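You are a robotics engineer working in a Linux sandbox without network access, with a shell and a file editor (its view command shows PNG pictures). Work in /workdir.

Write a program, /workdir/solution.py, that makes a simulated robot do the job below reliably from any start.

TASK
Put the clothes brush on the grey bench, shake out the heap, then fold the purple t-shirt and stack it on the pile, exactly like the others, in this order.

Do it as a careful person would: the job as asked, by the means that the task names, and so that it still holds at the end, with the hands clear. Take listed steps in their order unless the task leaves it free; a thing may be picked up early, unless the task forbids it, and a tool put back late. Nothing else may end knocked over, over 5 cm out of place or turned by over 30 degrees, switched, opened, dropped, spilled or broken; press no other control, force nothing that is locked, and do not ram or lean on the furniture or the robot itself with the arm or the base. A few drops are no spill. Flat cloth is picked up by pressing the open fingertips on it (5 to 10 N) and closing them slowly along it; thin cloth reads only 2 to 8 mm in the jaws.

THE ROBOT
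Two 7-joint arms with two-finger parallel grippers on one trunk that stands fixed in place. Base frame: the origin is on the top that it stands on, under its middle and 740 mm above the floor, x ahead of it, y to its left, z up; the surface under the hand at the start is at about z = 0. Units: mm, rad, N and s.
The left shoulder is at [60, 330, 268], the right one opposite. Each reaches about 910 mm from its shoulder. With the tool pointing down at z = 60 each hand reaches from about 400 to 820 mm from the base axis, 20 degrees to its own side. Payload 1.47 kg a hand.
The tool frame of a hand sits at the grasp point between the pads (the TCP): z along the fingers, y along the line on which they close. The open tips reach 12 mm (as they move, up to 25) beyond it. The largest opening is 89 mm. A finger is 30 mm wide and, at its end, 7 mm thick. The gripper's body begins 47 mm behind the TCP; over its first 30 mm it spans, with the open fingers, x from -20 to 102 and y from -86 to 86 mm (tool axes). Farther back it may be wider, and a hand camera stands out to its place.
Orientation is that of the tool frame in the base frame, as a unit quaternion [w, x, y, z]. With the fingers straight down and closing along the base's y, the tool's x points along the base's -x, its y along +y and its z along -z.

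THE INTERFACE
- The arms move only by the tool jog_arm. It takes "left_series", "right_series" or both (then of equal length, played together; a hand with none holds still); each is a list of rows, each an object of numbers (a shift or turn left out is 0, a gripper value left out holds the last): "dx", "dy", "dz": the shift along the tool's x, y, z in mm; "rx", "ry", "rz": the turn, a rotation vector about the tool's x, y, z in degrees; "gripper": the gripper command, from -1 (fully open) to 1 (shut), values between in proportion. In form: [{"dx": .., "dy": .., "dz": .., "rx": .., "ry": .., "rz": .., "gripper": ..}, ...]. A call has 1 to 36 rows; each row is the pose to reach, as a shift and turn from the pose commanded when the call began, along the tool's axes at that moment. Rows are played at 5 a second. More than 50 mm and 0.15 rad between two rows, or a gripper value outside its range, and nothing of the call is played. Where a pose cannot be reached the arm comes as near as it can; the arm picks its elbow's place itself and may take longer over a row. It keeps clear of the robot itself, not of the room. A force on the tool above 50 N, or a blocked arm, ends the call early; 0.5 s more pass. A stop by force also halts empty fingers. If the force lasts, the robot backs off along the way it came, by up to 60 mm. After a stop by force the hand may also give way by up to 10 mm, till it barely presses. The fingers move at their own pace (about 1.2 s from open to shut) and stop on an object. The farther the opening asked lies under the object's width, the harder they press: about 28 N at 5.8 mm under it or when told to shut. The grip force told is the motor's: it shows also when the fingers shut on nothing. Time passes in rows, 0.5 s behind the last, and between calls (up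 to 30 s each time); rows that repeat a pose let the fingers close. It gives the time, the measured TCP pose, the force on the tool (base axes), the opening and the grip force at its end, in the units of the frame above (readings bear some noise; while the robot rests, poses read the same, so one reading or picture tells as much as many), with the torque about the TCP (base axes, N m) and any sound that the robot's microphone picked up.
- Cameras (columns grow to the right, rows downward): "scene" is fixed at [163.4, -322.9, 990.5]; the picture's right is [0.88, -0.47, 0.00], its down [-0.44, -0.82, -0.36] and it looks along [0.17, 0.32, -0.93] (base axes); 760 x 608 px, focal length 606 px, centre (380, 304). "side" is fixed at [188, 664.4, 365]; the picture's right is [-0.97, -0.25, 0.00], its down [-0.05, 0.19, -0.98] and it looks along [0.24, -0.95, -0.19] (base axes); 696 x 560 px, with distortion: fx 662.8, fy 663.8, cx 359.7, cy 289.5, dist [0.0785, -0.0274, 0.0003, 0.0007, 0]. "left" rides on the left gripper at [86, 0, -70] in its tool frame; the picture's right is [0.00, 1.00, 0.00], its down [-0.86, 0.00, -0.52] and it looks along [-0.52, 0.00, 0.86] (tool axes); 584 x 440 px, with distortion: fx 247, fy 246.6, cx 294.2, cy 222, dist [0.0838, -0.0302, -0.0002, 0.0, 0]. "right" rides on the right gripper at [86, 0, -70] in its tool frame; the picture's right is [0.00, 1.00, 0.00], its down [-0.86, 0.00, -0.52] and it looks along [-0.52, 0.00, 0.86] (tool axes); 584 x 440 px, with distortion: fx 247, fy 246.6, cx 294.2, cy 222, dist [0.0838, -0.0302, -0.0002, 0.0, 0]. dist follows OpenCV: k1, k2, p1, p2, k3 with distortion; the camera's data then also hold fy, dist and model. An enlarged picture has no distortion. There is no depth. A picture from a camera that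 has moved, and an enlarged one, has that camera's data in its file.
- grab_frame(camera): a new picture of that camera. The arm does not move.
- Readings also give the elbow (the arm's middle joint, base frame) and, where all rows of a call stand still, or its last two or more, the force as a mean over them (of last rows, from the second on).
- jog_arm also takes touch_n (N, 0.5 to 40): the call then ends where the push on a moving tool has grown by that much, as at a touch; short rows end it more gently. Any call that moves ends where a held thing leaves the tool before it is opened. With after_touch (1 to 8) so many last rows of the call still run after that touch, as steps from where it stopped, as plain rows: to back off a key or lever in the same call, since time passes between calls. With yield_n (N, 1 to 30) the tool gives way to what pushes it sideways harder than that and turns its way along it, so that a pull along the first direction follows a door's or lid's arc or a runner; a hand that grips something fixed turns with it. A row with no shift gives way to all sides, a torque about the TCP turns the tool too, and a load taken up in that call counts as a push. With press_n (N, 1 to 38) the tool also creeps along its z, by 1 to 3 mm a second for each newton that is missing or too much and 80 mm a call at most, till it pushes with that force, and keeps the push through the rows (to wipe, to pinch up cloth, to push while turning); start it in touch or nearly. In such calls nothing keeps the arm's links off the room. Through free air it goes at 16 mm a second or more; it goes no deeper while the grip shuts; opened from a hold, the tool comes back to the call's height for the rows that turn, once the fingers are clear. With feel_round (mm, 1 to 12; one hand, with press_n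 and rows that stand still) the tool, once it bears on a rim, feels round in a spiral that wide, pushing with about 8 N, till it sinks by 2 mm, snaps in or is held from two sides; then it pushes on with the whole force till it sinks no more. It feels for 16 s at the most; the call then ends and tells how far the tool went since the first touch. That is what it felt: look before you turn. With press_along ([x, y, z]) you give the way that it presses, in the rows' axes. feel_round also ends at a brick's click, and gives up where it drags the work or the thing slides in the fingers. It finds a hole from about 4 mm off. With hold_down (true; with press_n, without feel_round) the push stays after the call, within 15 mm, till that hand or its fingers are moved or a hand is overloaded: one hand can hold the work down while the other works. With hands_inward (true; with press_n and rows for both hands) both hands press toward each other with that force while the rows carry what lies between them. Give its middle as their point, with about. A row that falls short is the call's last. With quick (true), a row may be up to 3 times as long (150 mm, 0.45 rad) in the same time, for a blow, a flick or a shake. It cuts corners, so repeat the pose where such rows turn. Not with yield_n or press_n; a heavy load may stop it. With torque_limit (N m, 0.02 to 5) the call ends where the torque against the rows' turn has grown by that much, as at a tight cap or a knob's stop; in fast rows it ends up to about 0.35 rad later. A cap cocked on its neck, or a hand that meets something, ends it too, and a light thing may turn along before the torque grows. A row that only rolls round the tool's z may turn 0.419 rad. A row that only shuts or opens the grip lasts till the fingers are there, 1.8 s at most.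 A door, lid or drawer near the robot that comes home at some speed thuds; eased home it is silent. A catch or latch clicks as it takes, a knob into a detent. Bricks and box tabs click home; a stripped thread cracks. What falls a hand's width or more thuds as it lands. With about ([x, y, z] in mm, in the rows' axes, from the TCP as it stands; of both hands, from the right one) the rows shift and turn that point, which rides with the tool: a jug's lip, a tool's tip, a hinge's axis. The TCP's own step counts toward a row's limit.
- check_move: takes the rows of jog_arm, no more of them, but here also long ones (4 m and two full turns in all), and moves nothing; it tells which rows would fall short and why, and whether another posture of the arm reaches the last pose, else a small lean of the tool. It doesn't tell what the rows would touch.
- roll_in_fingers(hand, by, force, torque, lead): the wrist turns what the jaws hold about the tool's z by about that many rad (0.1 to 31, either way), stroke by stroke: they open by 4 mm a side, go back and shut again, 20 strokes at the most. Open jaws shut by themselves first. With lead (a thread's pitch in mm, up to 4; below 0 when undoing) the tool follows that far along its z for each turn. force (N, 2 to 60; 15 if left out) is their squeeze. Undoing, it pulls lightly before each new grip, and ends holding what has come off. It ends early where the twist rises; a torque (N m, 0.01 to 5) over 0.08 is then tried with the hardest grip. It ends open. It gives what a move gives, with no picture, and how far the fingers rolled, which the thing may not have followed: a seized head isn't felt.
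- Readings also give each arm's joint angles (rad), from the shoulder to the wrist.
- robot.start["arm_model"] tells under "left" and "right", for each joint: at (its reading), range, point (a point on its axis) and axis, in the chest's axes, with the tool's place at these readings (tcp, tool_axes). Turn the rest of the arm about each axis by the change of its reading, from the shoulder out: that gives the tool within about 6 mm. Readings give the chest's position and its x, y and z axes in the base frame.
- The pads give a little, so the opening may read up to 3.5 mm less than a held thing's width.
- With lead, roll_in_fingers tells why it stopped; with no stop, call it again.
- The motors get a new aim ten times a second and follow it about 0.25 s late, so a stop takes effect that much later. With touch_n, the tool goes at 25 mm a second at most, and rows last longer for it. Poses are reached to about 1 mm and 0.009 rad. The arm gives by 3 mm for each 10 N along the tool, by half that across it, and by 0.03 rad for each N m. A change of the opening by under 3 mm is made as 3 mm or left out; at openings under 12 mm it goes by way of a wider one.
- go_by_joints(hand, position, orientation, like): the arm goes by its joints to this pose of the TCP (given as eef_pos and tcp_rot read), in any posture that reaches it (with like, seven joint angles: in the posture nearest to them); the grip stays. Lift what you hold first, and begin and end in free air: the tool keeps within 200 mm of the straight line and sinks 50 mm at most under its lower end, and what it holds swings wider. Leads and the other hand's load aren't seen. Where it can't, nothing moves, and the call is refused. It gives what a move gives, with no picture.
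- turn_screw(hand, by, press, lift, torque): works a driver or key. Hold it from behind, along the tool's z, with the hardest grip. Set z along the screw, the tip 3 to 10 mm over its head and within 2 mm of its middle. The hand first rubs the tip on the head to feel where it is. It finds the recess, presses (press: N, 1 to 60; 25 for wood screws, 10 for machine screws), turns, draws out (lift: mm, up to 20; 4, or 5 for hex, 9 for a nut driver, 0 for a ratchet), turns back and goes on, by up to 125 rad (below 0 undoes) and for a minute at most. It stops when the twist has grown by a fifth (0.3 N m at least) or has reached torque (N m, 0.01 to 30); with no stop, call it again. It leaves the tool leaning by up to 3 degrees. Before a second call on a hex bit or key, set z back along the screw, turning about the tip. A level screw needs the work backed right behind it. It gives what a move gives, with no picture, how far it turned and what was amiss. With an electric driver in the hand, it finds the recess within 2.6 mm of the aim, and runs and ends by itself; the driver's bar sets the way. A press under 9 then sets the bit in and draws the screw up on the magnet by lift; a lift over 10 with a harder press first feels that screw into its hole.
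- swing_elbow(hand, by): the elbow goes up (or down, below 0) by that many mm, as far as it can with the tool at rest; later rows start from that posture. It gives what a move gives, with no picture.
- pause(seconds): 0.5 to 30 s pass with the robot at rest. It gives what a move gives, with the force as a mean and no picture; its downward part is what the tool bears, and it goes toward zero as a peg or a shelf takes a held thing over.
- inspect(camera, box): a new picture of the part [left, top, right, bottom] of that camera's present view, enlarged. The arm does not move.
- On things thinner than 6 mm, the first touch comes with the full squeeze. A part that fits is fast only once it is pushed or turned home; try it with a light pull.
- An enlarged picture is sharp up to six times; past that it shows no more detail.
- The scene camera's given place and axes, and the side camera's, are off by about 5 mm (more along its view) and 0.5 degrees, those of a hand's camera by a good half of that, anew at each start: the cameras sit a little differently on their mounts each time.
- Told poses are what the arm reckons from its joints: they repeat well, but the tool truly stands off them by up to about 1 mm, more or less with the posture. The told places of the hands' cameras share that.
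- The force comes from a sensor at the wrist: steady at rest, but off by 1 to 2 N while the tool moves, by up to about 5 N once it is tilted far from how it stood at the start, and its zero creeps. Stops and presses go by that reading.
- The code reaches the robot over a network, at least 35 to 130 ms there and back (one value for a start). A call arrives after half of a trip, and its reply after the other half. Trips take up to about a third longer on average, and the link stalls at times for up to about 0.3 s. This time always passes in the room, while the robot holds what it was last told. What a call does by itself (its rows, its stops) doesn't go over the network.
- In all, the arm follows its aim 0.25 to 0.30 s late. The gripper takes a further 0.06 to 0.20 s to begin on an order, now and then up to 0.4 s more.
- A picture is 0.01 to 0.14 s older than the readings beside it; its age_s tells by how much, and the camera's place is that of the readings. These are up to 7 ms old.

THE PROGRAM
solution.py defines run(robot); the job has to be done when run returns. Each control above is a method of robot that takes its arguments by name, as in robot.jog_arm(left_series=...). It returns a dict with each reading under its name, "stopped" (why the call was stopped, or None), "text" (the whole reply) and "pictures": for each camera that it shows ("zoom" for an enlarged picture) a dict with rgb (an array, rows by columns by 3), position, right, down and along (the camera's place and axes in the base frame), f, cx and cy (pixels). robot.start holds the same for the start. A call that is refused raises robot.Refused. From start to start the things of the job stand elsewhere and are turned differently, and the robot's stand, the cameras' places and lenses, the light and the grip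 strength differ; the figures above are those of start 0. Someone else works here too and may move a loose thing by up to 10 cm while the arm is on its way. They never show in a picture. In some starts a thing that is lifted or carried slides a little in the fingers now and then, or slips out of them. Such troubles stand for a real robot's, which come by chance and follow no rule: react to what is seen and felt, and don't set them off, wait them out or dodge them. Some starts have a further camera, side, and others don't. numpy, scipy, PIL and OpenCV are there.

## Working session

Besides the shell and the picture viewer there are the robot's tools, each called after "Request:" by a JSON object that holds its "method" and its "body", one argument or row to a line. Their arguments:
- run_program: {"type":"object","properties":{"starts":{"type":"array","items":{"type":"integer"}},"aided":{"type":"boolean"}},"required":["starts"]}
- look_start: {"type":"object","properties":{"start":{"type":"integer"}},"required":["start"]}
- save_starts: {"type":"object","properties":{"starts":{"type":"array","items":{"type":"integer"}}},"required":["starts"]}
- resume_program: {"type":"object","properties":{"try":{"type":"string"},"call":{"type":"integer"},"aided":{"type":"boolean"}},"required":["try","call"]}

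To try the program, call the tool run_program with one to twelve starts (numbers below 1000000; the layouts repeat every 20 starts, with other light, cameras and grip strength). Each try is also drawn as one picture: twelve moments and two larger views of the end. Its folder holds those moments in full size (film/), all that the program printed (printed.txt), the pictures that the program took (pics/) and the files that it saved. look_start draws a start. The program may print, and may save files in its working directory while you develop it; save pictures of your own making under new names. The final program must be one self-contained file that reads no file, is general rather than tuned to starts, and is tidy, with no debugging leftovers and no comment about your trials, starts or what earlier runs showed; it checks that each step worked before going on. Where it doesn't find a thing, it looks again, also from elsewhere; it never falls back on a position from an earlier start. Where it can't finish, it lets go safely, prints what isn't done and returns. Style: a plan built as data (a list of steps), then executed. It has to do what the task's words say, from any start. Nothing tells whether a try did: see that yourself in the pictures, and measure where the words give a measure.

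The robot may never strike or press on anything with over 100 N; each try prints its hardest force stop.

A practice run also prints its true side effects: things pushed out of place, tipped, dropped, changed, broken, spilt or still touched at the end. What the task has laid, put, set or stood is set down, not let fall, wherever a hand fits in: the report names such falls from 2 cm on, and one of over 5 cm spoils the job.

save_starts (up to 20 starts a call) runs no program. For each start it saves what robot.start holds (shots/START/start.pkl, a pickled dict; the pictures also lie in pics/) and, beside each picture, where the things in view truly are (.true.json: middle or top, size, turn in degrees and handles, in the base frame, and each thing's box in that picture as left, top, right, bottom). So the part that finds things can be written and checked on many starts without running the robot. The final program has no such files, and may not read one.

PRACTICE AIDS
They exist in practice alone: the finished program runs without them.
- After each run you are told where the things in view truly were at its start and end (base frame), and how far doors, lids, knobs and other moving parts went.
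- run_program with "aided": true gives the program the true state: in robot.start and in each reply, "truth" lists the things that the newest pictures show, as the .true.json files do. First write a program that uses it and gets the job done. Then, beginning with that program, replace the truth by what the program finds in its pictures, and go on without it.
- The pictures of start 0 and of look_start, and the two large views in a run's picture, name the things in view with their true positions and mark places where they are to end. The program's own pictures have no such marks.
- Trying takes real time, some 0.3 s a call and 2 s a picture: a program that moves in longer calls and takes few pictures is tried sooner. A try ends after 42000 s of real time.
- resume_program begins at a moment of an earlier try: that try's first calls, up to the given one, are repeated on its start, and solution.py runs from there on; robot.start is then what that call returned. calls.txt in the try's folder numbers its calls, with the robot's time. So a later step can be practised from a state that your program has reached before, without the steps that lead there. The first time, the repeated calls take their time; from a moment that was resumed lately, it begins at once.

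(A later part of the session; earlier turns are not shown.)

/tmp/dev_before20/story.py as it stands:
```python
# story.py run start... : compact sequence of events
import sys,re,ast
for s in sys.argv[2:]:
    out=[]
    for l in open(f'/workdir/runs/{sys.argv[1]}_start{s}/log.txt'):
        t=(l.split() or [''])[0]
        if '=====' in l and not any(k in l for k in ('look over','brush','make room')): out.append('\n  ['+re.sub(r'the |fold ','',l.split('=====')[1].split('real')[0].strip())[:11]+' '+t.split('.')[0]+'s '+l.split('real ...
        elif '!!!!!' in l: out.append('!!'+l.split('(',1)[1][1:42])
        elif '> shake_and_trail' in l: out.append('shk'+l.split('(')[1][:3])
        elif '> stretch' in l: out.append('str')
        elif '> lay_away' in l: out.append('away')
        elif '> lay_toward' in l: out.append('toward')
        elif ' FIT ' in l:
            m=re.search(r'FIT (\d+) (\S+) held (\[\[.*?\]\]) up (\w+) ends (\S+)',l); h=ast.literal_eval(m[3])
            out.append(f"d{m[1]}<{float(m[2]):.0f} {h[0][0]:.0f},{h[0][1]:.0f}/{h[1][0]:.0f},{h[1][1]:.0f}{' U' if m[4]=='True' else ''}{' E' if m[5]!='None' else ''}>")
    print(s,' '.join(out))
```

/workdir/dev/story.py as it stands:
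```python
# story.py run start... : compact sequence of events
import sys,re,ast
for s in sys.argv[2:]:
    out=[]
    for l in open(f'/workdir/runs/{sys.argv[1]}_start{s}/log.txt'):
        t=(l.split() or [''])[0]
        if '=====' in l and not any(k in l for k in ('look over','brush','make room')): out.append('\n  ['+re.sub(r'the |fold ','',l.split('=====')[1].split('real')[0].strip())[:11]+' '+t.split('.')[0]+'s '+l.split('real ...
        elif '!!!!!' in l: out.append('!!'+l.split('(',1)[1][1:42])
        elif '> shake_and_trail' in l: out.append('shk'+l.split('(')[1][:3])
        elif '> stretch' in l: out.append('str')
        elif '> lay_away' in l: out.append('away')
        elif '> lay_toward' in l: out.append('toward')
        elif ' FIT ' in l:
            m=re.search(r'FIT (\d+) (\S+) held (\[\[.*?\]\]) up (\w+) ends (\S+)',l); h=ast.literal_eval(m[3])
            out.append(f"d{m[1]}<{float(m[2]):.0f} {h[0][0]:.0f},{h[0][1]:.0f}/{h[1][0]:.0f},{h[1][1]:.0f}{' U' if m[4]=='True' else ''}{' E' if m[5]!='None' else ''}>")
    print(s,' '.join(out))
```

View /tmp/m.png

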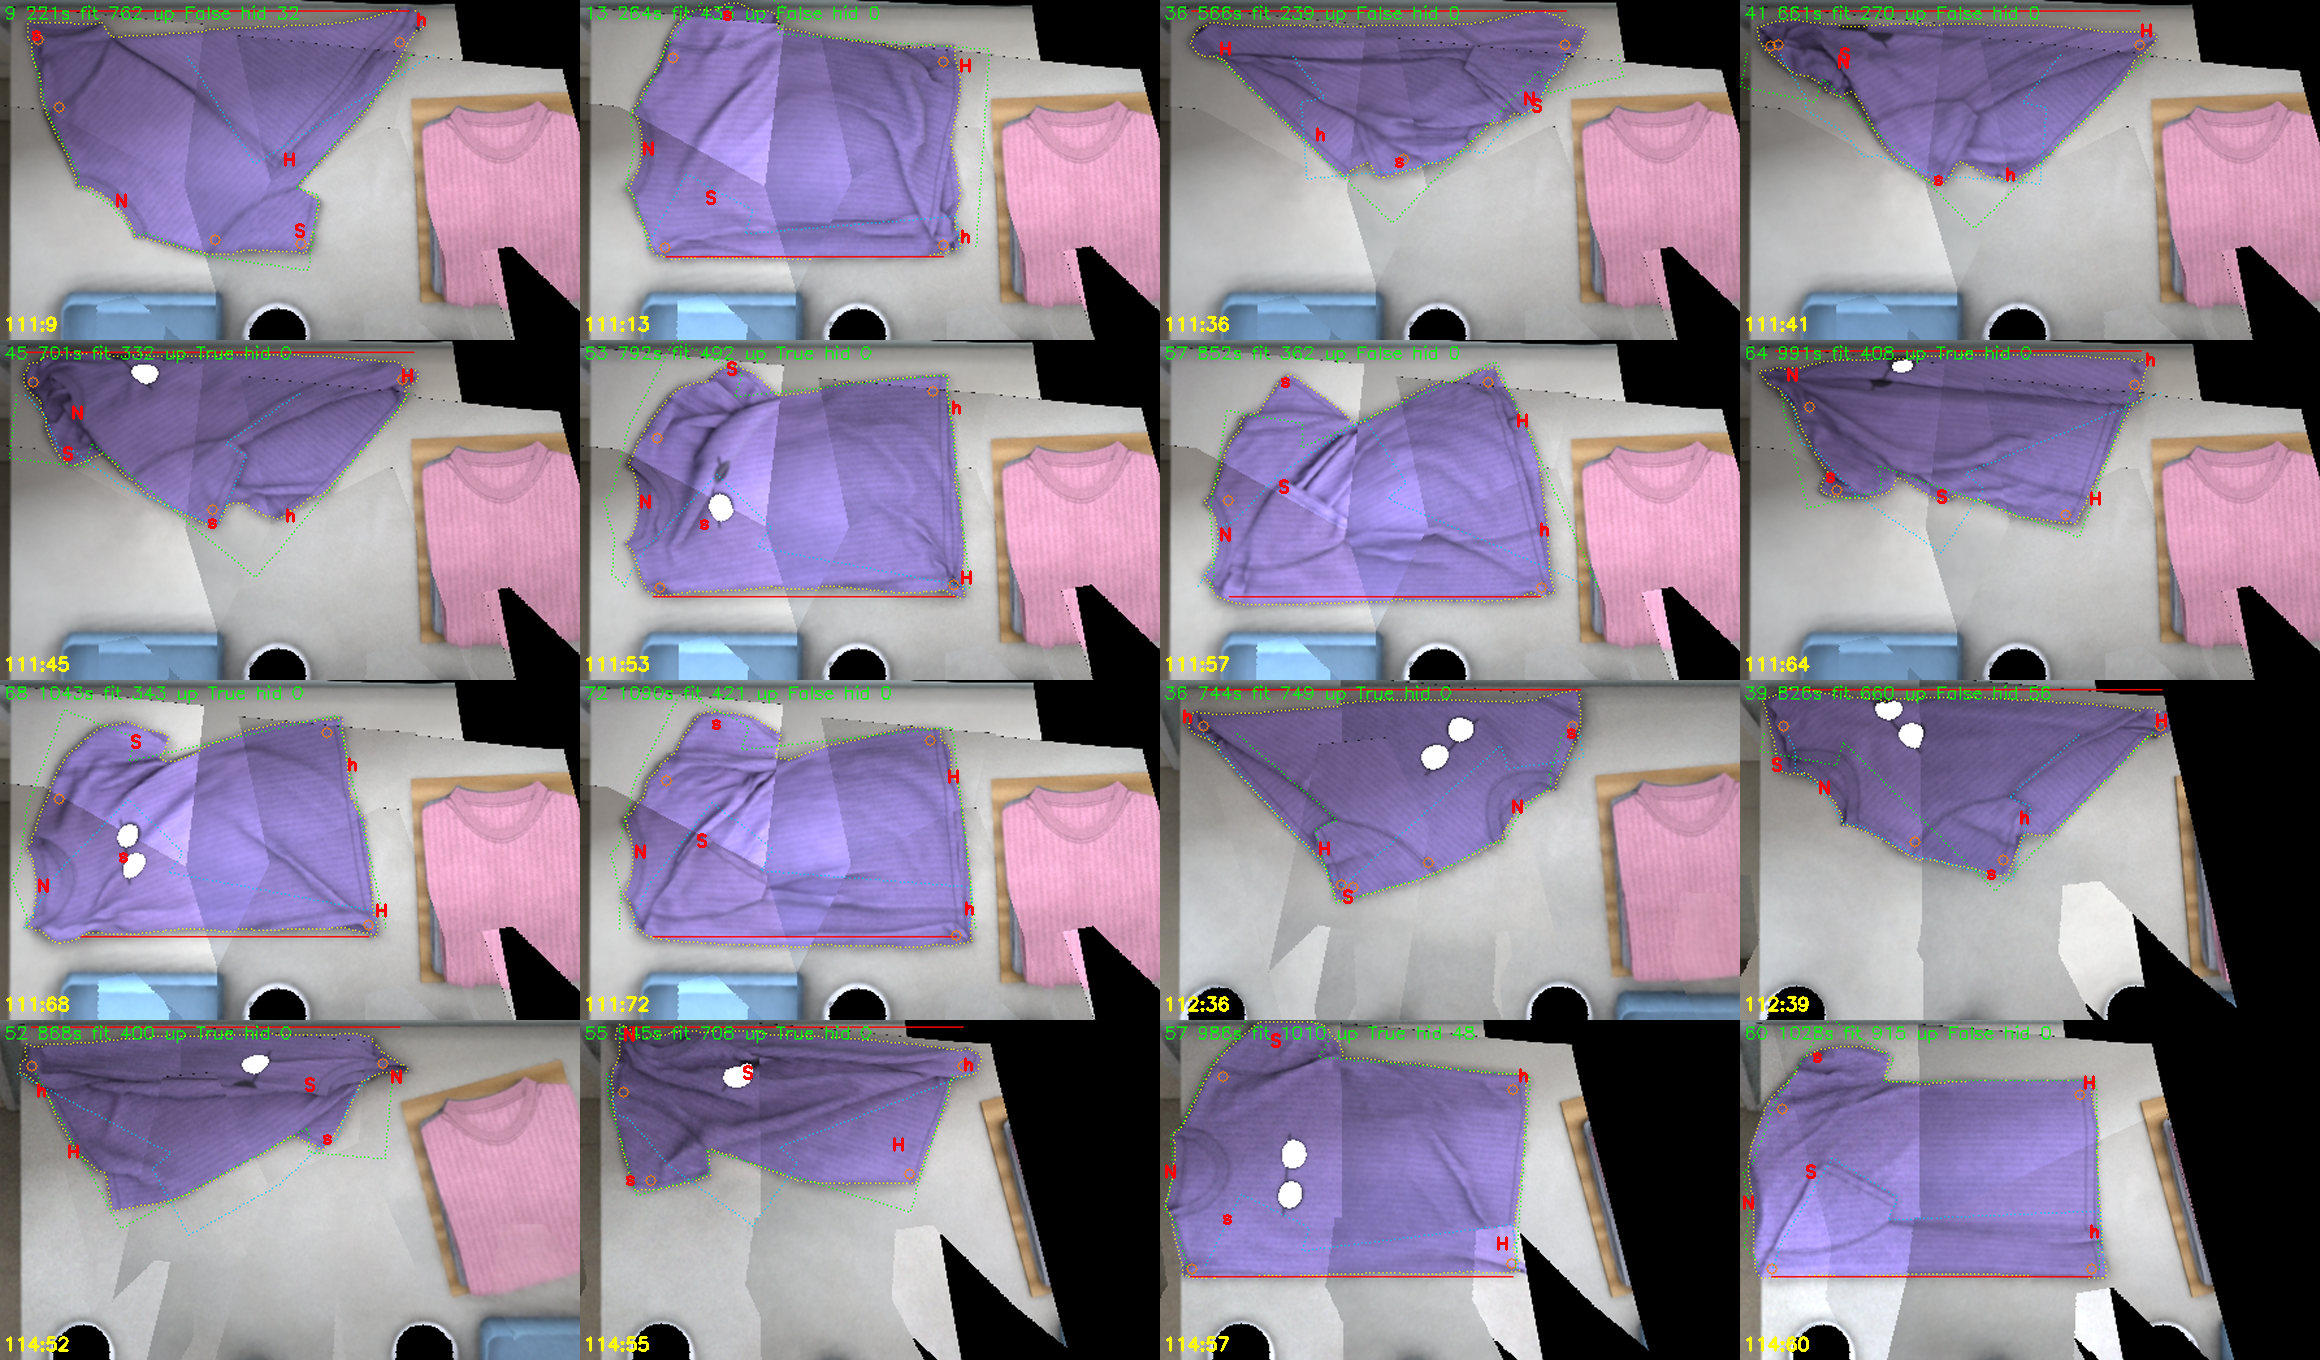

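```bash
cd /workdir; grep -v TRUE runs/031_start104/log.txt | sed -n '/ FIT 9 /,/not in sight/p' | cut -c1-420 | head -50; ls runs/031_start104/ runs/031_start104/film; python3 dev/story.py 031 106 109 110 108 119| cut -c1-260
```

```text
 222.5 FIT 9 735.4 held [[593.0, -108.8], [90.0, 253.3]] up False ends None ((shoulder, 1), (shoulder, -1), (sleeve, -1))
 222.5 > best_pair () 
 222.5 !!!!! spread the shirt Trouble('no corners of the shirt can be made out that would bring its hem to the right') 
 226.0   jog 5 {quick: True}  | l [269, 591, 311, 51, 0] gap 88.7 g0.0 F[0.2, -0.3, 0.0] e[-27, 285, 549] q[-0.6, -0.5, -0.2, -0.1, 0.1]
 228.8   jog 6 {quick: True}  | r [349, -314, 316, -12, 0] gap 88.7 g0.0 F[0.0, -0.4, 0.5] e[-61, -411, 527] q[0.5, -0.7, -0.3, -0.2, 0.5]
 230.9 UNWIND right (0.1, -0.6, 0.0, 2.3, -0.0, 1.5, 0.3)
 232.2   jog 2 {quick: True}  | r [300, -394, 310, -15, 0] gap 88.7 g0.1 F[-0.4, 0.1, 0.3] e[-117, -333, 507] q[-0.0, -0.8, -0.1, -0.1, 0.1]
 233.3 UNWIND right (-0.3, -0.8, -0.0, 2.4, -0.0, 1.5, 0.0)
 234.4   jog 2 {quick: True}  | l [270, 591, 310, 51, 0] gap 88.7 g0.0 F[-0.1, -0.4, -0.3] e[-27, 285, 549] q[-0.6, -0.5, -0.2, -0.1, 0.1]
 234.4 ===== shake out the heap real 43 min
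 235.5   jog 2 {quick: True}  | r [300, -395, 310, -15, 0] gap 88.7 g0.0 F[-0.4, -0.3, 0.0] e[-107, -287, 511] q[-0.3, -0.8, -0.0, -0.0, 0.0]
 235.5 > pinch ({left: ([251.6, 551.9], -22.2)}) 
 237.2   jog 5 {quick: True}  | l [252, 551, 135, -23, 0] gap 59.7 g0.0 F[0.0, -0.1, 0.2] e[-69, 309, 536] q[-0.4, -0.6, -0.5, -0.3, -1.0]
 238.6 UNWIND left (-0.8, -0.5, -0.0, 2.7, -0.0, 0.9, -1.2)
 239.9   jog 3 {}  | l [251, 551, 9, -22, 0] gap 59.7 g0.2 F[-0.2, -0.6, 0.2] e[68, 343, 565] q[-0.8, -0.1, -0.1, -0.0, -1.2]
 244.6   jog 7 {press_n: 6}  | l [253, 552, 6, -22, 0] gap 4.0 g28.1 F[-1.0, -1.2, 6.2] e[72, 347, 565] q[-0.8, -0.1, -0.1, -0.0, -1.2]
 244.6 > shake_and_trail (840, 300, 0) 
 246.5   jog 4 {quick: True}  | l [313, 365, 334, -28, 1] gap 4.0 g27.8 F[0.1, 0.2, -0.7] e[-82, 230, 510] q[-0.5, -0.8, 0.2, 0.2, -0.8]
 247.9 UNWIND left (-0.1, -0.8, -0.0, 2.3, -0.0, 1.6, -0.6)
 256.7   jog 36 {quick: True}  | l [347, 619, 357, 29, 11] gap 4.0 g28.2 F[0.0, -0.3, -0.3] e[-15, 314, 556] q[-0.4, -0.4, -0.3, -0.1, -0.2]
 258.1   jog 3 {quick: True}  | l [369, 676, 299, 48, 0] gap 4.0 g27.7 F[0.0, -0.5, -0.3] e[80, 361, 563] q[-0.4, -0.1, -0.4, -0.0, 0.0]
 258.1 < shake_and_trail ([270.0, 207.2], [370.0, 675.0])
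 258.1 SHOT 7 shake_and_trail
 259.5   jog 2 {quick: True}  | r [348, -305, 305, -13, 3] gap 88.7 g0.0 F[-0.5, -0.4, 0.0] e[-90, -294, 523] q[-0.2, -0.7, 0.2, 0.1, 0.2]
 260.7 UNWIND right (0.1, -0.7, 0.0, 2.4, 0.0, 1.4, 0.3)
 262.8   jog 3 {quick: True}  | r [308, -113, 296, -8, 5] gap 88.7 g0.1 F[-0.4, -0.2, 0.2] e[-78, -346, 531] q[0.2, -0.6, 0.3, 0.2, 0.6]
 265.0 UNWIND right (0.7, -0.6, 0.0, 2.3, 0.0, 1.3, 0.8)
 267.4   jog 4 {quick: True}  | r [228, 162, 279, 0, 22] gap 88.7 g0.0 F[-0.1, 0.0, 0.6] e[40, -319, 565] q[0.8, -0.2, 0.4, 0.1, 1.2]
 267.4 > pinch ({right: ([248.3, 277.8], 77.0)}) {top: 8}
 269.5   jog 5 {quick: True}  | r [248, 279, 140, 77, 0] gap 60.0 g0.0 F[0.3, -0.4, 0.4] e[169, -136, 465] q[1.0, 0.7, 0.5, -0.3, 0.1]
 271.7 UNWIND right (1.3, 0.6, -0.0, 1.3, 0.0, 1.2, -0.1)
 273.0   jog 3 {}  | r [248, 279, 13, 77, 0] gap 60.0 g0.0 F[-0.4, 0.4, 0.5] e[131, -95, 436] q[1.3, 0.8, -0.0, -0.0, -0.1]
 281.5   jog 7 {press_n: 6}  | r [249, 281, 9, 77, 0] gap 3.6 g4.1 F[0.5, -0.3, 5.7] e[133, -93, 433] q[1.3, 0.8, 0.0, -0.0, -0.1]
 281.5 > stretch (540) 
 284.5   jog 11 {quick: True}  | l [274, 733, 582, 65, 16] gap 4.0 g28.3 F[-0.2, -0.5, -0.7] e[103, 395, 555] q[-0.6, 0.1, -0.6, 0.1, 0.0] | r [276, 190, 577, 94, 30] gap 2.9 g2.8 F[-0.6, 0.1, 0.0] e[97, -248, 552] q[1.1, 0.1, 0.1, -0.0, -0.5]
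 288.7   jog 28 {touch_n: 3} stopped in row 18 (right hand): the held thing left the tool; the commanded pose is now the measured one | l [274, 819, 580, 65, 26] gap 4.0 g28.0 F[-0.1, 0.0, -1.1] e[107, 405, 552] q[-0.7, 0.1, -0.6, 0.1, -0.1] | r [277, 105, 575, 94, 19] gap 0.0 g22.7 F[-1.0, 0.3, 0.5] e[96, -261, 555] q[1.0, 0.1, 0.1, -0.0, -0.5]
 288.7 !!!!! shake out the heap Trouble('what was held slipped out of the fingers') 
 291.4   jog 10 {}  | l [274, 820, 130, 65, 0] gap 4.0 g27.8 F[-0.5, 0.3, -1.8] e[151, 436, 531] q[-0.7, 0.3, -0.5, 0.2, -0.2] | r [276, 106, 130, 94, 0] gap 0.0 g22.6 F[-0.5, 0.0, 0.9] e[107, -248, 550] q[1.0, 0.1, 0.1, -0.0, -0.5]
 297.6   jog 23 {touch_n: 4}  | l [274, 819, 19, 65, 0] gap 4.0 g27.8 F[-0.3, 0.8, -0.1] e[185, 473, 497] q[-0.7, 0.5, -0.5, 0.3, -0.3] | r [277, 106, 20, 94, 0] gap 0.0 g22.2 F[-0.3, 0.0, 0.8] e[134, -199, 525] q[1.0, 0.4, 0.1, -0.0, -0.5]
 300.9   jog 11 {}  | l [274, 819, 220, 65, 0] gap 59.7 g0.0 F[-0.3, -0.5, -0.1] e[132, 420, 542] q[-0.6, 0.2, -0.6, 0.1, -0.1] | r [276, 106, 221, 94, 0] gap 60.0 g0.1 F[-0.7, -0.2, 0.4] e[90, -272, 558] q[1.0, 0.0, 0.1, -0.0, -0.5]
 302.4   jog 4 {quick: True}  | l [270, 591, 311, 51, 0] gap 88.7 g0.1 F[-0.2, -0.5, 0.2] e[-41, 298, 546] q[-0.5, -0.5, -0.3, -0.2, 0.2]
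 305.3   jog 7 {quick: True}  | r [343, -320, 300, 0, 0] gap 88.7 g0.1 F[-0.5, -0.1, 0.6] e[-73, -407, 523] q[0.4, -0.7, -0.3, -0.2, 0.2]
 307.6 UNWIND right (0.0, -0.7, 0.0, 2.4, -0.0, 1.5, 0.0)
 308.7   jog 2 {quick: True}  | r [300, -395, 310, -15, 0] gap 88.7 g0.0 F[-1.1, 0.0, 0.3] e[-115, -318, 509] q[-0.1, -0.8, -0.1, -0.1, 0.1]
 309.8   jog 2 {quick: True}  | l [271, 589, 310, 51, 0] gap 88.7 g0.0 F[-0.2, -0.7, 0.0] e[-40, 299, 547] q[-0.5, -0.5, -0.3, -0.2, 0.2]
 309.8 ===== shake out the heap real 66 min
 312.2   jog 4 {quick: True}  | l [325, 631, 322, 31, 9] gap 88.7 g0.1 F[0.3, -0.1, 0.1] e[-22, 319, 554] q[-0.4, -0.4, -0.4, -0.2, -0.2] | r [336, -121, 322, -9, 9] gap 88.7 g0.1 F[-0.2, 0.0, 0.7] e[-78, -329, 532] q[0.1, -0.6, 0.4, 0.3, 0.6]
 314.4 UNWIND right (0.6, -0.6, 0.0, 2.3, 0.0, 1.3, 0.8)
 317.0   jog 5 {quick: True}  | l [407, 691, 340, 0, 22] gap 88.7 g0.1 F[0.2, -0.4, -0.3] e[17, 345, 562] q[-0.2, -0.3, -0.5, -0.2, -0.7] | r [386, 290, 342, 0, 22] gap 88.7 g0.0 F[-0.5, -0.4, 0.6] e[163, -176, 501] q[0.9, 0.5, 0.3, -0.2, 1.2]
 319.0   jog 4 {quick: True}  | l [267, 768, 340, 0, 22] gap 88.7 g0.2 F[0.0, -0.4, -0.2] e[-20, 332, 555] q[-0.4, -0.4, -0.6, -0.3, -0.9] | r [264, 249, 340, 0, 22] gap 88.7 g0.0 F[-0.8, 0.7, 0.7] e[101, -248, 551] q[0.9, 0.1, 0.3, -0.1, 1.3]
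runs/031_start104/:
calls.txt
d01.png
d02.png
d03.png
d04.png
d05.png
d06.png
d07.png
d08.png
d09.png
d10.png
film
film.png
log.txt
pics
printed.txt
s01.jpg
s02.jpg
s03.jpg
s04.jpg
s05.jpg
s06.jpg
s07.jpg
solution.py

runs/031_start104/film:
00_0s.png
01_25s.png
02_52s.png
03_75s.png
04_97s.png
05_128s.png
06_173s.png
07_203s.png
08_257s.png
09_305s.png
10_378s.png
11_456s.png
106 
  [shake out h 81s 2m] shk740 shk840 str away 
  [spread shir 218s 40m] d9<747 610,191/56,-232> !!no corners of the shirt can be made out t 
  [shake out h 254s 41m] shk840 str away 
  [spread shir 313s 63m] d14<457 121,312/494,-277> !!no corners of the shirt can be made out t 
  [shake out h 344s 64m] shk840 str away 
  [spread shir 413s 85m] d19<744 124,307/620,-235 U> str toward d22<728 88,-198/683,-182 U E> 
  [first side 487s 100m] str toward d25<968 31,-142/656,-160 E> 
  [second side 534s 112m] 
  [tidy folded 558s 118m] 
  [take hem 594s 120m] 
  [hem over 629s 128m] 
  [check folde 642s 132m] 
  [take folded 649s 133m] 
  [stack it on 671s 137m] 
  [unroll coll 691s 146m] 
  [smooth shou 712s 148m] !!the shoulders do not come to lie even') 
 
  [unroll coll 795s 162m] 
  [smooth shou 798s 162m] !!the shoulders do not come to lie even') 
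 
  [shake out h 882s 180m] shk740 shk840 str away 
  [spread shir 1033s 212m] d61<994 641,201/155,-363 U> !!no corners of the shirt can be made out t 
  [shake out h 1062s 212m] shk840 str away 
  [spread shir 1117s 231m] d66<390 622,-203/70,180> !!no corners of the shirt can be made out t 
  [shake out h 1145s 232m] shk840 str away 
  [spread shir 1203s 250m] d71<126 616,-151/55,253> !!no corners of the shirt can be made out t 
  [shake out h 1234s 251m] shk840 str away 
  [spread shir 1302s 268m] d76<609 145,340/680,-200 U>
109 
  [shake out h 76s 2m] shk740 shk840 str away 
  [spread shir 205s 39m] d9<879 106,-345/656,193 U> str toward d13<772 79,-198/644,-190 U E> 
  [first side 270s 52m] str toward d16<980 26,-133/650,-132 E> 
  [second side 313s 64m] 
  [tidy folded 333s 70m] 
  [take hem 341s 70m] 
  [hem over 378s 78m] 
  [check folde 391s 83m] 
  [take folded 400s 83m] 
  [stack it on 424s 88m] 
  [unroll coll 445s 98m] 
  [smooth shou 475s 101m] !!the shoulders do not come to lie even') 
 
  [unroll coll 558s 115m] 
  [smooth shou 563s 115m] !!the shoulders do not come to lie even') 
 
  [shake out h 658s 127m] shk740 shk840 str away 
  [spread shir 813s 169m] d49<532 32,-91/649,210> str toward d52<72 192,214/591,-213> str away d56<138 175,303/548,-222> str toward d60<133 50,141/473,-191> str toward d63<186 635,-10/-1,20> !!no corners of the shirt can be made out t 
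  [shake out h 1036s 223m] shk840 shk840 shk840 str away 
  [spread shir 1201s 269m] d74<366 117,-252/585,247>
110 
  [shake out h 82s 2m] shk740 shk840 str away 
  [spread shir 207s 40m] d9<836 148,299/645,-211> !!the fingers did not shut on the cloth') 
 
  [shake out h 265s 50m] shk840 str away 
  [spread shir 352s 72m] d17<751 133,351/611,-244 U> str toward d20<412 83,-138/615,-144 U> str toward d23<241 240,267/283,-265> str away d27<606 23,133/605,-227> str toward d30<894 52,-143/646,-181 E> 
  [first side 557s 122m] str toward d33<834 44,-138/660,-91 U E> str toward d36<825 42,-141/654,-126 E> 
  [second side 637s 140m] 
  [tidy folded 657s 144m] 
  [take hem 726s 148m] 
  [hem over 755s 153m] 
  [check folde 769s 159m] 
  [take folded 776s 159m] 
  [stack it on 794s 163m] 
  [unroll coll 816s 178m] 
  [smooth shou 842s 182m] 
  [check pile 866s 187m] 
  [put tray ba 866s 187m] 
  [clear hands 908s 188m]
108 !!the fingers did not close on the thing')  
  [shake out h 90s 2m] shk740 shk840 str away 
  [spread shir 204s 42m] d9<-45 472,-207/134,295 U> !!no corners of the shirt can be made out t 
  [shake out h 230s 42m] shk840 str away 
  [spread shir 296s 69m] d14<916 140,298/653,-239> str toward d17<848 51,-174/661,-190 U E> 
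  [first side 356s 80m] str toward d20<1060 29,-142/645,-145 E> 
  [second side 403s 91m] 
  [tidy folded 422s 95m] 
  [take hem 427s 96m] 
  [hem over 459s 102m] 
  [check folde 472s 108m] 
  [take folded 481s 108m] 
  [stack it on 501s 112m] 
  [unroll coll 521s 121m] 
  [smooth shou 550s 124m] 
  [check pile 619s 135m] 
  [put tray ba 619s 135m] 
  [clear hands 651s 136m]
119 
  [shake out h 88s 2m] shk740 shk840 str away 
  [spread shir 204s 44m] d7<235 44,121/666,-247> str toward d9<-173 190,176/189,-377> !!no corners of the shirt can be made out t 
  [shake out h 259s 56m] shk840 str away 
  [spread shir 328s 93m] d12<296 652,-202/52,187> !!no corners of the shirt can be made out t 
  [shake out h 342s 93m] shk840 str away 
  [spread shir 405s 112m] d15<1019 234,-329/198,360> str away d17<778 117,321/588,-217> str toward d19<186 42,-165/575,-202> str toward d21<724 84,-151/636,-175 U E> 
  [first side 523s 144m] str toward d23<1030 27,-128/644,-138 E> 
  [second side 559s 152m] 
  [tidy folded 579s 158m] 
  [take hem 586s 159m] 
  [hem over 623s 166m] 
  [check folde 641s 173m] 
  [take folded 650s 173m] 
  [stack it on 672s 179m] 
  [unroll coll 695s 190m] 
  [smooth shou 717s 192m] 
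  [check pile 767s 199m] 
  [put tray ba 767s 199m] 
  [clear hands 815s 200m]
```

```bash
cd /workdir; cat dev/p1.py
```

```text
"""Put the clothes brush on the bench, shake out the purple t-shirt, fold it and stack it on the pile.

All lengths are mm and all angles degrees, in the robot's base frame.
"""
import contextlib
import itertools
import math
import re
from dataclasses import dataclass

import cv2
import numpy as np
from scipy.spatial import cKDTree
from scipy.spatial.transform import Rotation, Slerp


class Trouble(Exception):
    """A step did not work."""


# ---------------------------------------------------------------- plane geometry

def direction(angle):
    return np.stack([np.cos(np.radians(angle)), np.sin(np.radians(angle))], axis=-1)


def bearing(vector):
    vector = np.asarray(vector)
    return np.degrees(np.arctan2(vector[..., 1], vector[..., 0]))


def length(vector):
    return np.linalg.norm(vector, axis=-1)


def wrap(angle, about=0.0, period=360.0):
    return about + (angle - about + period / 2) % period - period / 2


def turned(points, angle):
    c, s = direction(angle)
    return np.asarray(points) @ np.array([[c, s], [-s, c]])


@dataclass
class Box:
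    """A rectangle seen from above; size[0] is measured along its angle."""
    middle: np.ndarray
    size: tuple
    angle: float

    def at(self, along, across=0.0):
        return self.middle + turned([along, across], self.angle)

    def local(self, points):
        return turned(np.asarray(points) - self.middle, -self.angle)

    def corners(self):
        return np.array([self.at(a * self.size[0] / 2, b * self.size[1] / 2)
                         for a, b in ((1, 1), (1, -1), (-1, -1), (-1, 1))])

    def distance(self, points):
        """How far points lie outside the rectangle; below zero inside it."""
        beyond = np.abs(self.local(points)) - np.array(self.size) / 2
        return length(np.maximum(beyond, 0)) + np.minimum(beyond.max(axis=-1), 0)


# ---------------------------------------------------------------- the arms and the room
# A pose is [x, y, z, heading, lean, tilt, slant, opening] of the point between the fingertips. The
# heading is the side on which the hand camera stands, so the jaws close across it. The lean tips the
# fingers away from the shoulder, which lengthens the reach and draws the camera back from the wall.
# The tilt tips them toward the heading. The slant tips them to its left, and so lowers the right one.

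HANDS = ("left", "right")
SIDE = {"left": 1, "right": -1}
SHOULDER = {hand: np.array([60.0, 330.0 * SIDE[hand], 268.0]) for hand in HANDS}
FOOT_RADIUS, FOOT_HEIGHT = 72.0, 330.0
TIP = 22.0                      # fingertips beyond the TCP
FINGER = 7.0                    # thick, at its end
FINGER_REACH = ([15, 30, 45, 60, 75, 89], [24.7, 24.6, 23.1, 20.6, 16.9, 12.0])     # opening, tips beyond the TCP
WIDE_OPEN = 89.0
UPRIGHT = {"tilt": 0, "slant": 0}
WRIST_BACK, WRIST_IN, WRIST_REACH = 269.0, 76.0, (185.0, 632.0)
UPPER_ARM, FOREARM, ELBOW_ROOM = 298.0, 351.0, 140.0
ROLL_RANGE = 150.0              # heading to either side of the arm's own direction
HULL = np.array([               # balls around the hand: tool x, y, z from the fingertips, and radius
    [0, 0, -20, 18], [0, 58, -85, 30], [0, -58, -85, 30], [92, 0, -95, 36], [0, 0, -160, 52], [0, 0, -285, 62]])
FINGERS_DOWN = Rotation.from_euler("x", 180, degrees=True)
BENCH_SIZE = (780.0, 1380.0)
SHELF_DEPTH, SHELF_HEIGHT = 315.0, 690.0
FAST, STEADY, SLOW = 110.0, 48.0, 25.0      # mm a row
JAW_STEP = 11.0                 # mm of opening a row


def outward(hand, position):
    return bearing(np.asarray(position)[..., :2] - SHOULDER[hand][:2])


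def orientation(hand, poses):
    out = outward(hand, poses)
    angles = np.stack([out, -poses[..., 4], poses[..., 3] - out], axis=-1)
    return Rotation.from_euler("ZYZ", angles, degrees=True) * FINGERS_DOWN * tipped(poses[..., 5:7])


def tipped(tilt_and_slant):
    return Rotation.from_euler("XY", np.asarray(tilt_and_slant)[..., ::-1], degrees=True)


def heading_along(hand, position, axis):
    """Of the two headings along an axis, the one that rolls the wrist less."""
    return float(wrap(axis, outward(hand, position) + 10, 180))


@dataclass
class Room:
    """The edges of the bench. Walls stand behind it and to its right, and a shelf hangs over it."""
    near: float
    back: float
    right: float
    left: float

    def beyond(self, places):
        """How far places lie off the bench."""
        x, y = places[..., 0], places[..., 1]
        return np.maximum.reduce([self.near - x, x - self.back, self.right - y, y - self.left])

    def leeway(self, hand):
        """How far an elbow may stray to the side."""
        return min(150, SHOULDER[hand][1] - self.right - 135)

    def margins(self, hand, poses):
        """What is left of the arm's reach and of its distance from the room: as it folds up, and as it stretches out."""
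        turns = orientation(hand, poses)
        flange = poses[:, :3] - SHOULDER[hand] - turns.apply([0, 0, WRIST_BACK])
        fingers, out = turns.apply([0, 0, 1]), flange[:, :2] / length(flange[:, :2])[:, None]
        ahead = length(flange[:, :2]) + WRIST_IN * fingers[:, 2]
        up = flange[:, 2] - WRIST_IN * (fingers[:, :2] * out).sum(axis=1)
        stretch = np.hypot(ahead, up)
        bend = np.arccos(np.clip((stretch ** 2 + UPPER_ARM ** 2 - FOREARM ** 2) / (2 * stretch * UPPER_ARM), -1, 1))
        elbow_y = SHOULDER[hand][1] + UPPER_ARM * np.cos(np.arctan2(up, ahead) + bend) * out[:, 1]
        x, y, z = (poses[:, :3, None] + turns.as_matrix() @ HULL[:, :3].T).transpose(1, 0, 2)
        shelf = np.maximum(self.back - SHELF_DEPTH - x, SHELF_HEIGHT - z)
        other_foot = np.sqrt((x - SHOULDER[hand][0]) ** 2 + (y + SHOULDER[hand][1]) ** 2 + np.maximum(z - FOOT_HEIGHT, 0) ** 2)
        clear = np.minimum.reduce([self.back - 8 - x, y - self.right - 8, shelf, other_foot - FOOT_RADIUS]) - HULL[:, 3]
        return (np.minimum(stretch - WRIST_REACH[0], elbow_y - self.right - ELBOW_ROOM),
                np.minimum(WRIST_REACH[1] - stretch, clear.min(axis=1)))

    def lean(self, hand, poses):
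        """For each pose the lean nearest to its own that fits, and the margin there."""
        poses = np.atleast_2d(np.asarray(poses, float))
        changes = np.array(sorted(range(-30, 91, 2), key=abs), float)
        trial = np.repeat(poses, len(changes), axis=0)
        trial[:, 4] = np.clip(trial[:, 4] + np.tile(changes, len(poses)), -20, 90)
        folding, stretching = (margin.reshape(len(poses), -1) for margin in self.margins(hand, trial))
        margin = np.minimum(folding, stretching)
        margin[np.outer(np.where(folding[:, 0] < 0, 1, -1), changes) > 0] = -math.inf
        best = np.arange(len(poses)), np.argmax(np.minimum(margin, 0), axis=1)
        return trial[:, 4].reshape(margin.shape)[best], margin[best]

    def strain(self, hand, place, heading, z=5.0):
        """How awkward it is to set both fingertips down at a place; infinite where they can't be."""
        lean, margin = (value[0] for value in self.lean(hand, [*place, z, heading, 0, 0, 0]))
        roll = wrap(heading - outward(hand, place))
        slant = abs(lean * math.sin(math.radians(roll)))
        crowded = length(place) < 130 or min(length(place - SHOULDER[other][:2]) for other in HANDS) < 160
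        if margin < 0 or crowded or lean > 44 or slant > 9 or abs(roll) > ROLL_RANGE:
            return math.inf
        return abs(lean) + 2 * slant


def round_the_shoulder(hand, poses):
    """A straight run of poses, bent outward where it cuts close to the arm's own shoulder."""
    offsets = poses[:, :2] - SHOULDER[hand][:2]
    radii = length(offsets)
    least = np.minimum(np.linspace(radii[0], radii[-1], len(poses)), 330)
    poses[:, :2] += offsets * np.maximum(least / radii - 1, 0)[:, None]
    return poses


def changed(values, names, change):
    """A copy of a vector with the named entries of a waypoint put in."""
    values = values.copy()
    for name, index in names.items():
        if name in change:
            values[index] = change[name]
    return values


class Linkage:
    """An arm's joints. The robot follows the tool with the least change of them, so the elbow creeps sideways."""

    def __init__(self, hand, start):
        model = start["arm_model"][hand]
        self.hand, self.zero, self.axes = hand, np.array(model["at"]), np.array(model["axis"])
        self.points = np.array([*model["point"], model["tcp"]]) + [0, 0, SHOULDER[hand][2]]
        self.tool = Rotation.from_matrix(np.transpose(model["tool_axes"])).as_matrix()

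    def forward(self, angles):
        """A point of each joint and the TCP, the joints' axes, and the tool's axes."""
        turns = list(itertools.accumulate(Rotation.from_rotvec(self.axes * (angles - self.zero)[:, None]).as_matrix(), np.matmul))
        links = np.einsum("nij,nj->ni", turns, np.diff(self.points, axis=0))
        return np.cumsum([self.points[0], *links], axis=0), np.einsum("nij,nj->ni", turns, self.axes), turns[-1] @ self.tool

    def follow(self, angles, position, turn, steps=4, free=True):
        for _ in range(steps):
            points, axes, tool = self.forward(angles)
            error = [*(position - points[-1]) / 300, *Rotation.from_matrix(turn.as_matrix() @ tool.T).as_rotvec()]
            rates = np.vstack([np.cross(axes, points[-1] - points[:-1]).T / 300, axes.T]) * free
            step = rates.T @ np.linalg.solve(rates @ rates.T + 1e-3 * np.eye(6), error)
            angles = angles + step / max(1, np.abs(step).max() / 0.2)
        return angles

    def upright(self, position, turn):
        """The posture for a pose of the TCP with the elbow up and the wrist in the middle of its range."""
        out, side = outward(self.hand, position - turn.apply([0, 0, 247])), SIDE[self.hand]
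        roll = wrap(bearing(turn.apply([0, 1, 0])) + 90 - out)
        guess = np.array([-side * math.radians(out), -0.2, 0, 1.9, 0, 1.4, side * math.radians(roll)])
        return self.follow(guess, position, turn, steps=30, free=np.arange(7) != 2)

    def drift(self, angles):
        """How far the elbow stands aside of the arm's direction and the shoulder is turned off it; and the forearm's least y."""
        points, axes, tool = self.forward(np.asarray(angles))
        out = outward(self.hand, points[-1] - 247 * tool[:, 2])
        return (abs((points[3] - SHOULDER[self.hand])[:2] @ direction(out + 90)),
                abs(math.degrees(angles[0]) + SIDE[self.hand] * out), points[3, 1] - 55 * abs(axes[3, 1]) - 50)


class Arms:
    """Moves the hands through waypoints. A waypoint is a dict of the values that change."""
    POSE = {"place": slice(0, 2), "z": 2, "heading": 3, "lean": 4, "tilt": 5, "slant": 6, "opening": 7}
    BAR = {"place": slice(0, 2), "z": slice(2, 4), "angle": 4, "width": 5, "slant": 6, "opening": 7}

    def __init__(self, robot):
        self.robot = robot
        self.now = robot.start
        self.linkages = {hand: Linkage(hand, robot.start) for hand in HANDS}
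        self.room = None
        self.opening = dict.fromkeys(HANDS, WIDE_OPEN)
        self.tilt_and_slant = dict.fromkeys(HANDS, (0.0, 0.0))
        self.holding = set()

    def tcp(self, hand):
        w, x, y, z = self.now[hand + "_tcp_rot"]
        return np.array(self.now[hand + "_eef_pos"], float), Rotation.from_quat([x, y, z, w])

    def gap(self, hand):
        return self.now[hand + "_finger_gap"]

    def pose(self, hand):
        position, turn = self.tcp(hand)
        tip = position + turn.apply([0, 0, TIP])
        turn = turn * tipped(self.tilt_and_slant[hand]).inv()
        fingers, out = turn.apply([0, 0, 1]), outward(hand, tip)
        lean = math.degrees(math.atan2(fingers[:2] @ direction(out), -fingers[2]))
        upright = Rotation.from_euler("YZ", [lean, -out], degrees=True) * turn
        heading = out + bearing(upright.apply([1, 0, 0]))
        return np.array([*tip, heading, lean, *self.tilt_and_slant[hand], self.opening[hand]])

    def bar(self):
        """Both hands as the ends of a bar: middle, both heights, angle from right to left, width, slant, opening."""
        left, right = self.pose("left"), self.pose("right")
        span = left[:3] - right[:3]
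        return np.array([*(left[:2] + right[:2]) / 2, left[2], right[2], wrap(bearing(span), 90), length(span), *left[6:]])

    def unwind(self, hand, position, turn):
        self.now = self.robot.go_by_joints(hand=hand, position=position.tolist(), orientation=np.roll(turn.as_quat(), 1).tolist(),
                                           like=self.linkages[hand].upright(position, turn).tolist())

    def wound(self, hand, angles, position, turn):
        """Above 1 where the elbow has crept too far, and the hand is in free air to set that right."""
        aside, off, least_y = self.linkages[hand].drift(angles)
        in_free_air = position[2] > 120 and turn.apply([0, 0, 1])[2] < -0.72
        return in_free_air * max(aside / self.room.leeway(hand) / 0.5, off / 55, (self.room.right + 75 - least_y) / 35)

    def keep_elbow_up(self, hand):
        """Else the elbow would meet the wall or the other arm in the end."""
        position, turn = self.tcp(hand)
        with contextlib.suppress(self.robot.Refused):
            if self.linkages[hand].drift(self.now[hand + "_joint angles"])[0] > 85 and hand in self.holding:
                self.now = self.robot.swing_elbow(hand=hand, by=200)
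            if self.wound(hand, self.now[hand + "_joint angles"], position, turn) > (1.3 if hand == "left" and len(self.holding) == 2 else 0.85):
                self.unwind(hand, position, turn)

    def move(self, paths, speed=FAST, **options):
        """Play a list of waypoints for each hand named in paths."""
        here = {hand: self.pose(hand) for hand in paths}
        legs = []
        for step in itertools.zip_longest(*paths.values(), fillvalue={}):
            goal = {hand: changed(here[hand], self.POSE, {"lean": 0, **change}) for hand, change in zip(paths, step)}
            for hand, pose in goal.items():
                pose[3] = wrap(pose[3], outward(hand, pose))
            legs.append(({hand: round_the_shoulder(hand, np.linspace(here[hand], goal[hand], 24)) for hand in paths},
                         min(change.get("speed", speed) for change in step)))
            here = goal
        return self.play(legs, **options)

    def carry(self, path, speed=STEADY, **options):
        """Play waypoints of the bar between the hands; the hands turn with it."""
        first = here = self.bar()
        start = {hand: self.pose(hand) for hand in HANDS}
        legs = []
        for change in path:
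            goal = changed(here, self.BAR, change)
            bars = np.linspace(here, goal, 24)
            level = np.sqrt(np.maximum(bars[:, 5] ** 2 - (bars[:, 2] - bars[:, 3]) ** 2, 1))
            half = direction(bars[:, 4]) * level[:, None] / 2
            leg = {}
            for index, hand in enumerate(HANDS):
                place = bars[:, :2] + SIDE[hand] * half
                heading = start[hand][3] + bars[:, 4] - first[4]
                out = outward(hand, place - WRIST_BACK * np.sin(np.radians(bars[:, 6:7])) * direction(heading + 90))
                lean_and_tilt = np.linspace([0, 0] if legs else start[hand][4:6], 0, len(bars))
                leg[hand] = np.column_stack([place, bars[:, 2 + index], np.clip(heading, out - ROLL_RANGE, out + ROLL_RANGE),
                                             lean_and_tilt, bars[:, 6:]])
            legs.append((leg, change.get("speed", speed)))
            here = goal
        return self.play(legs, **options)

    def rows(self, legs):
        """Cut legs, each a dense run of poses with a speed, into rows of TCP position, turn and opening."""
        last = {hand: (*self.tcp(hand), self.opening[hand]) for hand in legs[0][0]}
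        rows = []
        for leg, speed in legs:
            tracks, cost = {}, 1e-4
            for hand, poses in leg.items():
                poses = poses.copy()
                poses[:, 4] = self.room.lean(hand, poses)[0]
                turns = Rotation.concatenate([last[hand][1], orientation(hand, poses[1:])])
                positions = np.vstack([last[hand][0], poses[1:, :3] - turns[1:].apply([0, 0, TIP])])
                swing = (turns[:-1].inv() * turns[1:]).magnitude() / (0.3 if speed > STEADY else 0.135)
                cost = np.maximum(cost, np.maximum(length(np.diff(positions, axis=0)) / speed, swing))
                tracks[hand] = positions, turns, last[hand][2], poses[-1, 7]
            spent = np.concatenate([[0], np.cumsum(cost)])
            count = math.ceil(max(spent[-1], *(abs(goal - start) / JAW_STEP - 0.5 for *_, start, goal in tracks.values())))
            for number, mark in enumerate(np.linspace(0, spent[-1], count + 1)[1:], 1):
                for hand, (positions, turns, start, goal) in tracks.items():
                    done = JAW_STEP * (number + 0.5) >= abs(goal - start)
                    last[hand] = (np.array([np.interp(mark, spent, axis) for axis in positions.T]), Slerp(spent, turns)(mark),
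                                  goal if done else start + math.copysign(JAW_STEP * (number + 0.2), goal - start))
                rows.append(dict(last))
        return rows

    def send(self, rows, options):
        series = {}
        for hand in rows[0]:
            origin, turn = self.tcp(hand)
            series[hand + "_series"] = [
                dict(zip(("dx", "dy", "dz", "rx", "ry", "rz", "gripper"),
                         map(float, [*turn.inv().apply(position - origin), *(turn.inv() * goal).as_rotvec(degrees=True),
                                     1 - 2 * opening / WIDE_OPEN])))
                for position, goal, opening in (row[hand] for row in rows)]
        self.now = self.robot.jog_arm(**series, **options)

    def play(self, legs, **options):
        """Run the legs and check the outcome. Returns whether a wanted touch ended them early."""
        rows = self.rows(legs)
        if max(speed for _, speed in legs) > STEADY:
            options["quick"] = True
        for hand, (_, _, opening) in rows[-1].items():
            self.opening[hand], self.tilt_and_slant[hand] = opening, legs[-1][0][hand][-1, 5:7]
            if opening > 0:
                self.holding.discard(hand)
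        stalls = 0
        while stalls < 6:
            count, before = self.one_call(rows), len(rows)
            self.send(rows[:count], options)
            why = self.now["stopped"]
            if any(self.gap(hand) < 0.8 for hand in self.holding):
                raise Trouble("what was held slipped out of the fingers")
            if why and "left the tool" not in why:
                if "touch_n" in options:
                    return True
                raise Trouble(f"the arm was stopped: {why}")
            if "press_n" in options:
                return False
            rows = self.left_over(rows, count, bool(why))
            stalls += len(rows) == before
            for hand in legs[0][0]:
                self.keep_elbow_up(hand)
            if not rows:
                return False
        raise Trouble("a hand does not get to its place")

    def one_call(self, rows):
        """How many rows can be played before an elbow has to be seen to."""
        angles = {hand: np.array(self.now[hand + "_joint angles"]) for hand in rows[0]}
        limits = {hand: max(1, self.wound(hand, angles[hand], *self.tcp(hand)) + 0.5) for hand in rows[0]}
        for count, row in enumerate(rows[:36], 1):
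            for hand, (position, turn, _) in row.items():
                angles[hand] = self.linkages[hand].follow(angles[hand], position, turn)
                if count > 1 and self.wound(hand, angles[hand], position, turn) > limits[hand]:
                    return count
        return count

    def left_over(self, rows, count, stopped):
        """The rows still to be played after a call. If one fell short, those after it are shifted by as much."""
        offsets = np.array([[self.tcp(hand)[0] - row[hand][0] for hand in row] for row in rows[:count]])
        away = length(offsets).max(axis=1)
        short = [int(re.findall(r"\d+", note)[0]) for name, note in self.now.items() if "out of reach" in name]
        if stopped:
            return rows[int(np.argmin(away)):]
        if not short:
            return rows[count - 1:] if len(rows) > count else []
        index = min(short) - 1
        shifts = dict(zip(rows[0], offsets[index]))
        twists = {hand: self.tcp(hand)[1] * turn.inv() for hand, (_, turn, _) in rows[index].items()}
        if away[index] > 40 or max(twist.magnitude() for twist in twists.values()) > 0.25:
            raise Trouble("a hand does not get to its place")
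        return [{hand: (position + shifts[hand], twists[hand] * turn, opening) for hand, (position, turn, opening) in row.items()}
                for row in rows[index + 1:]]
```

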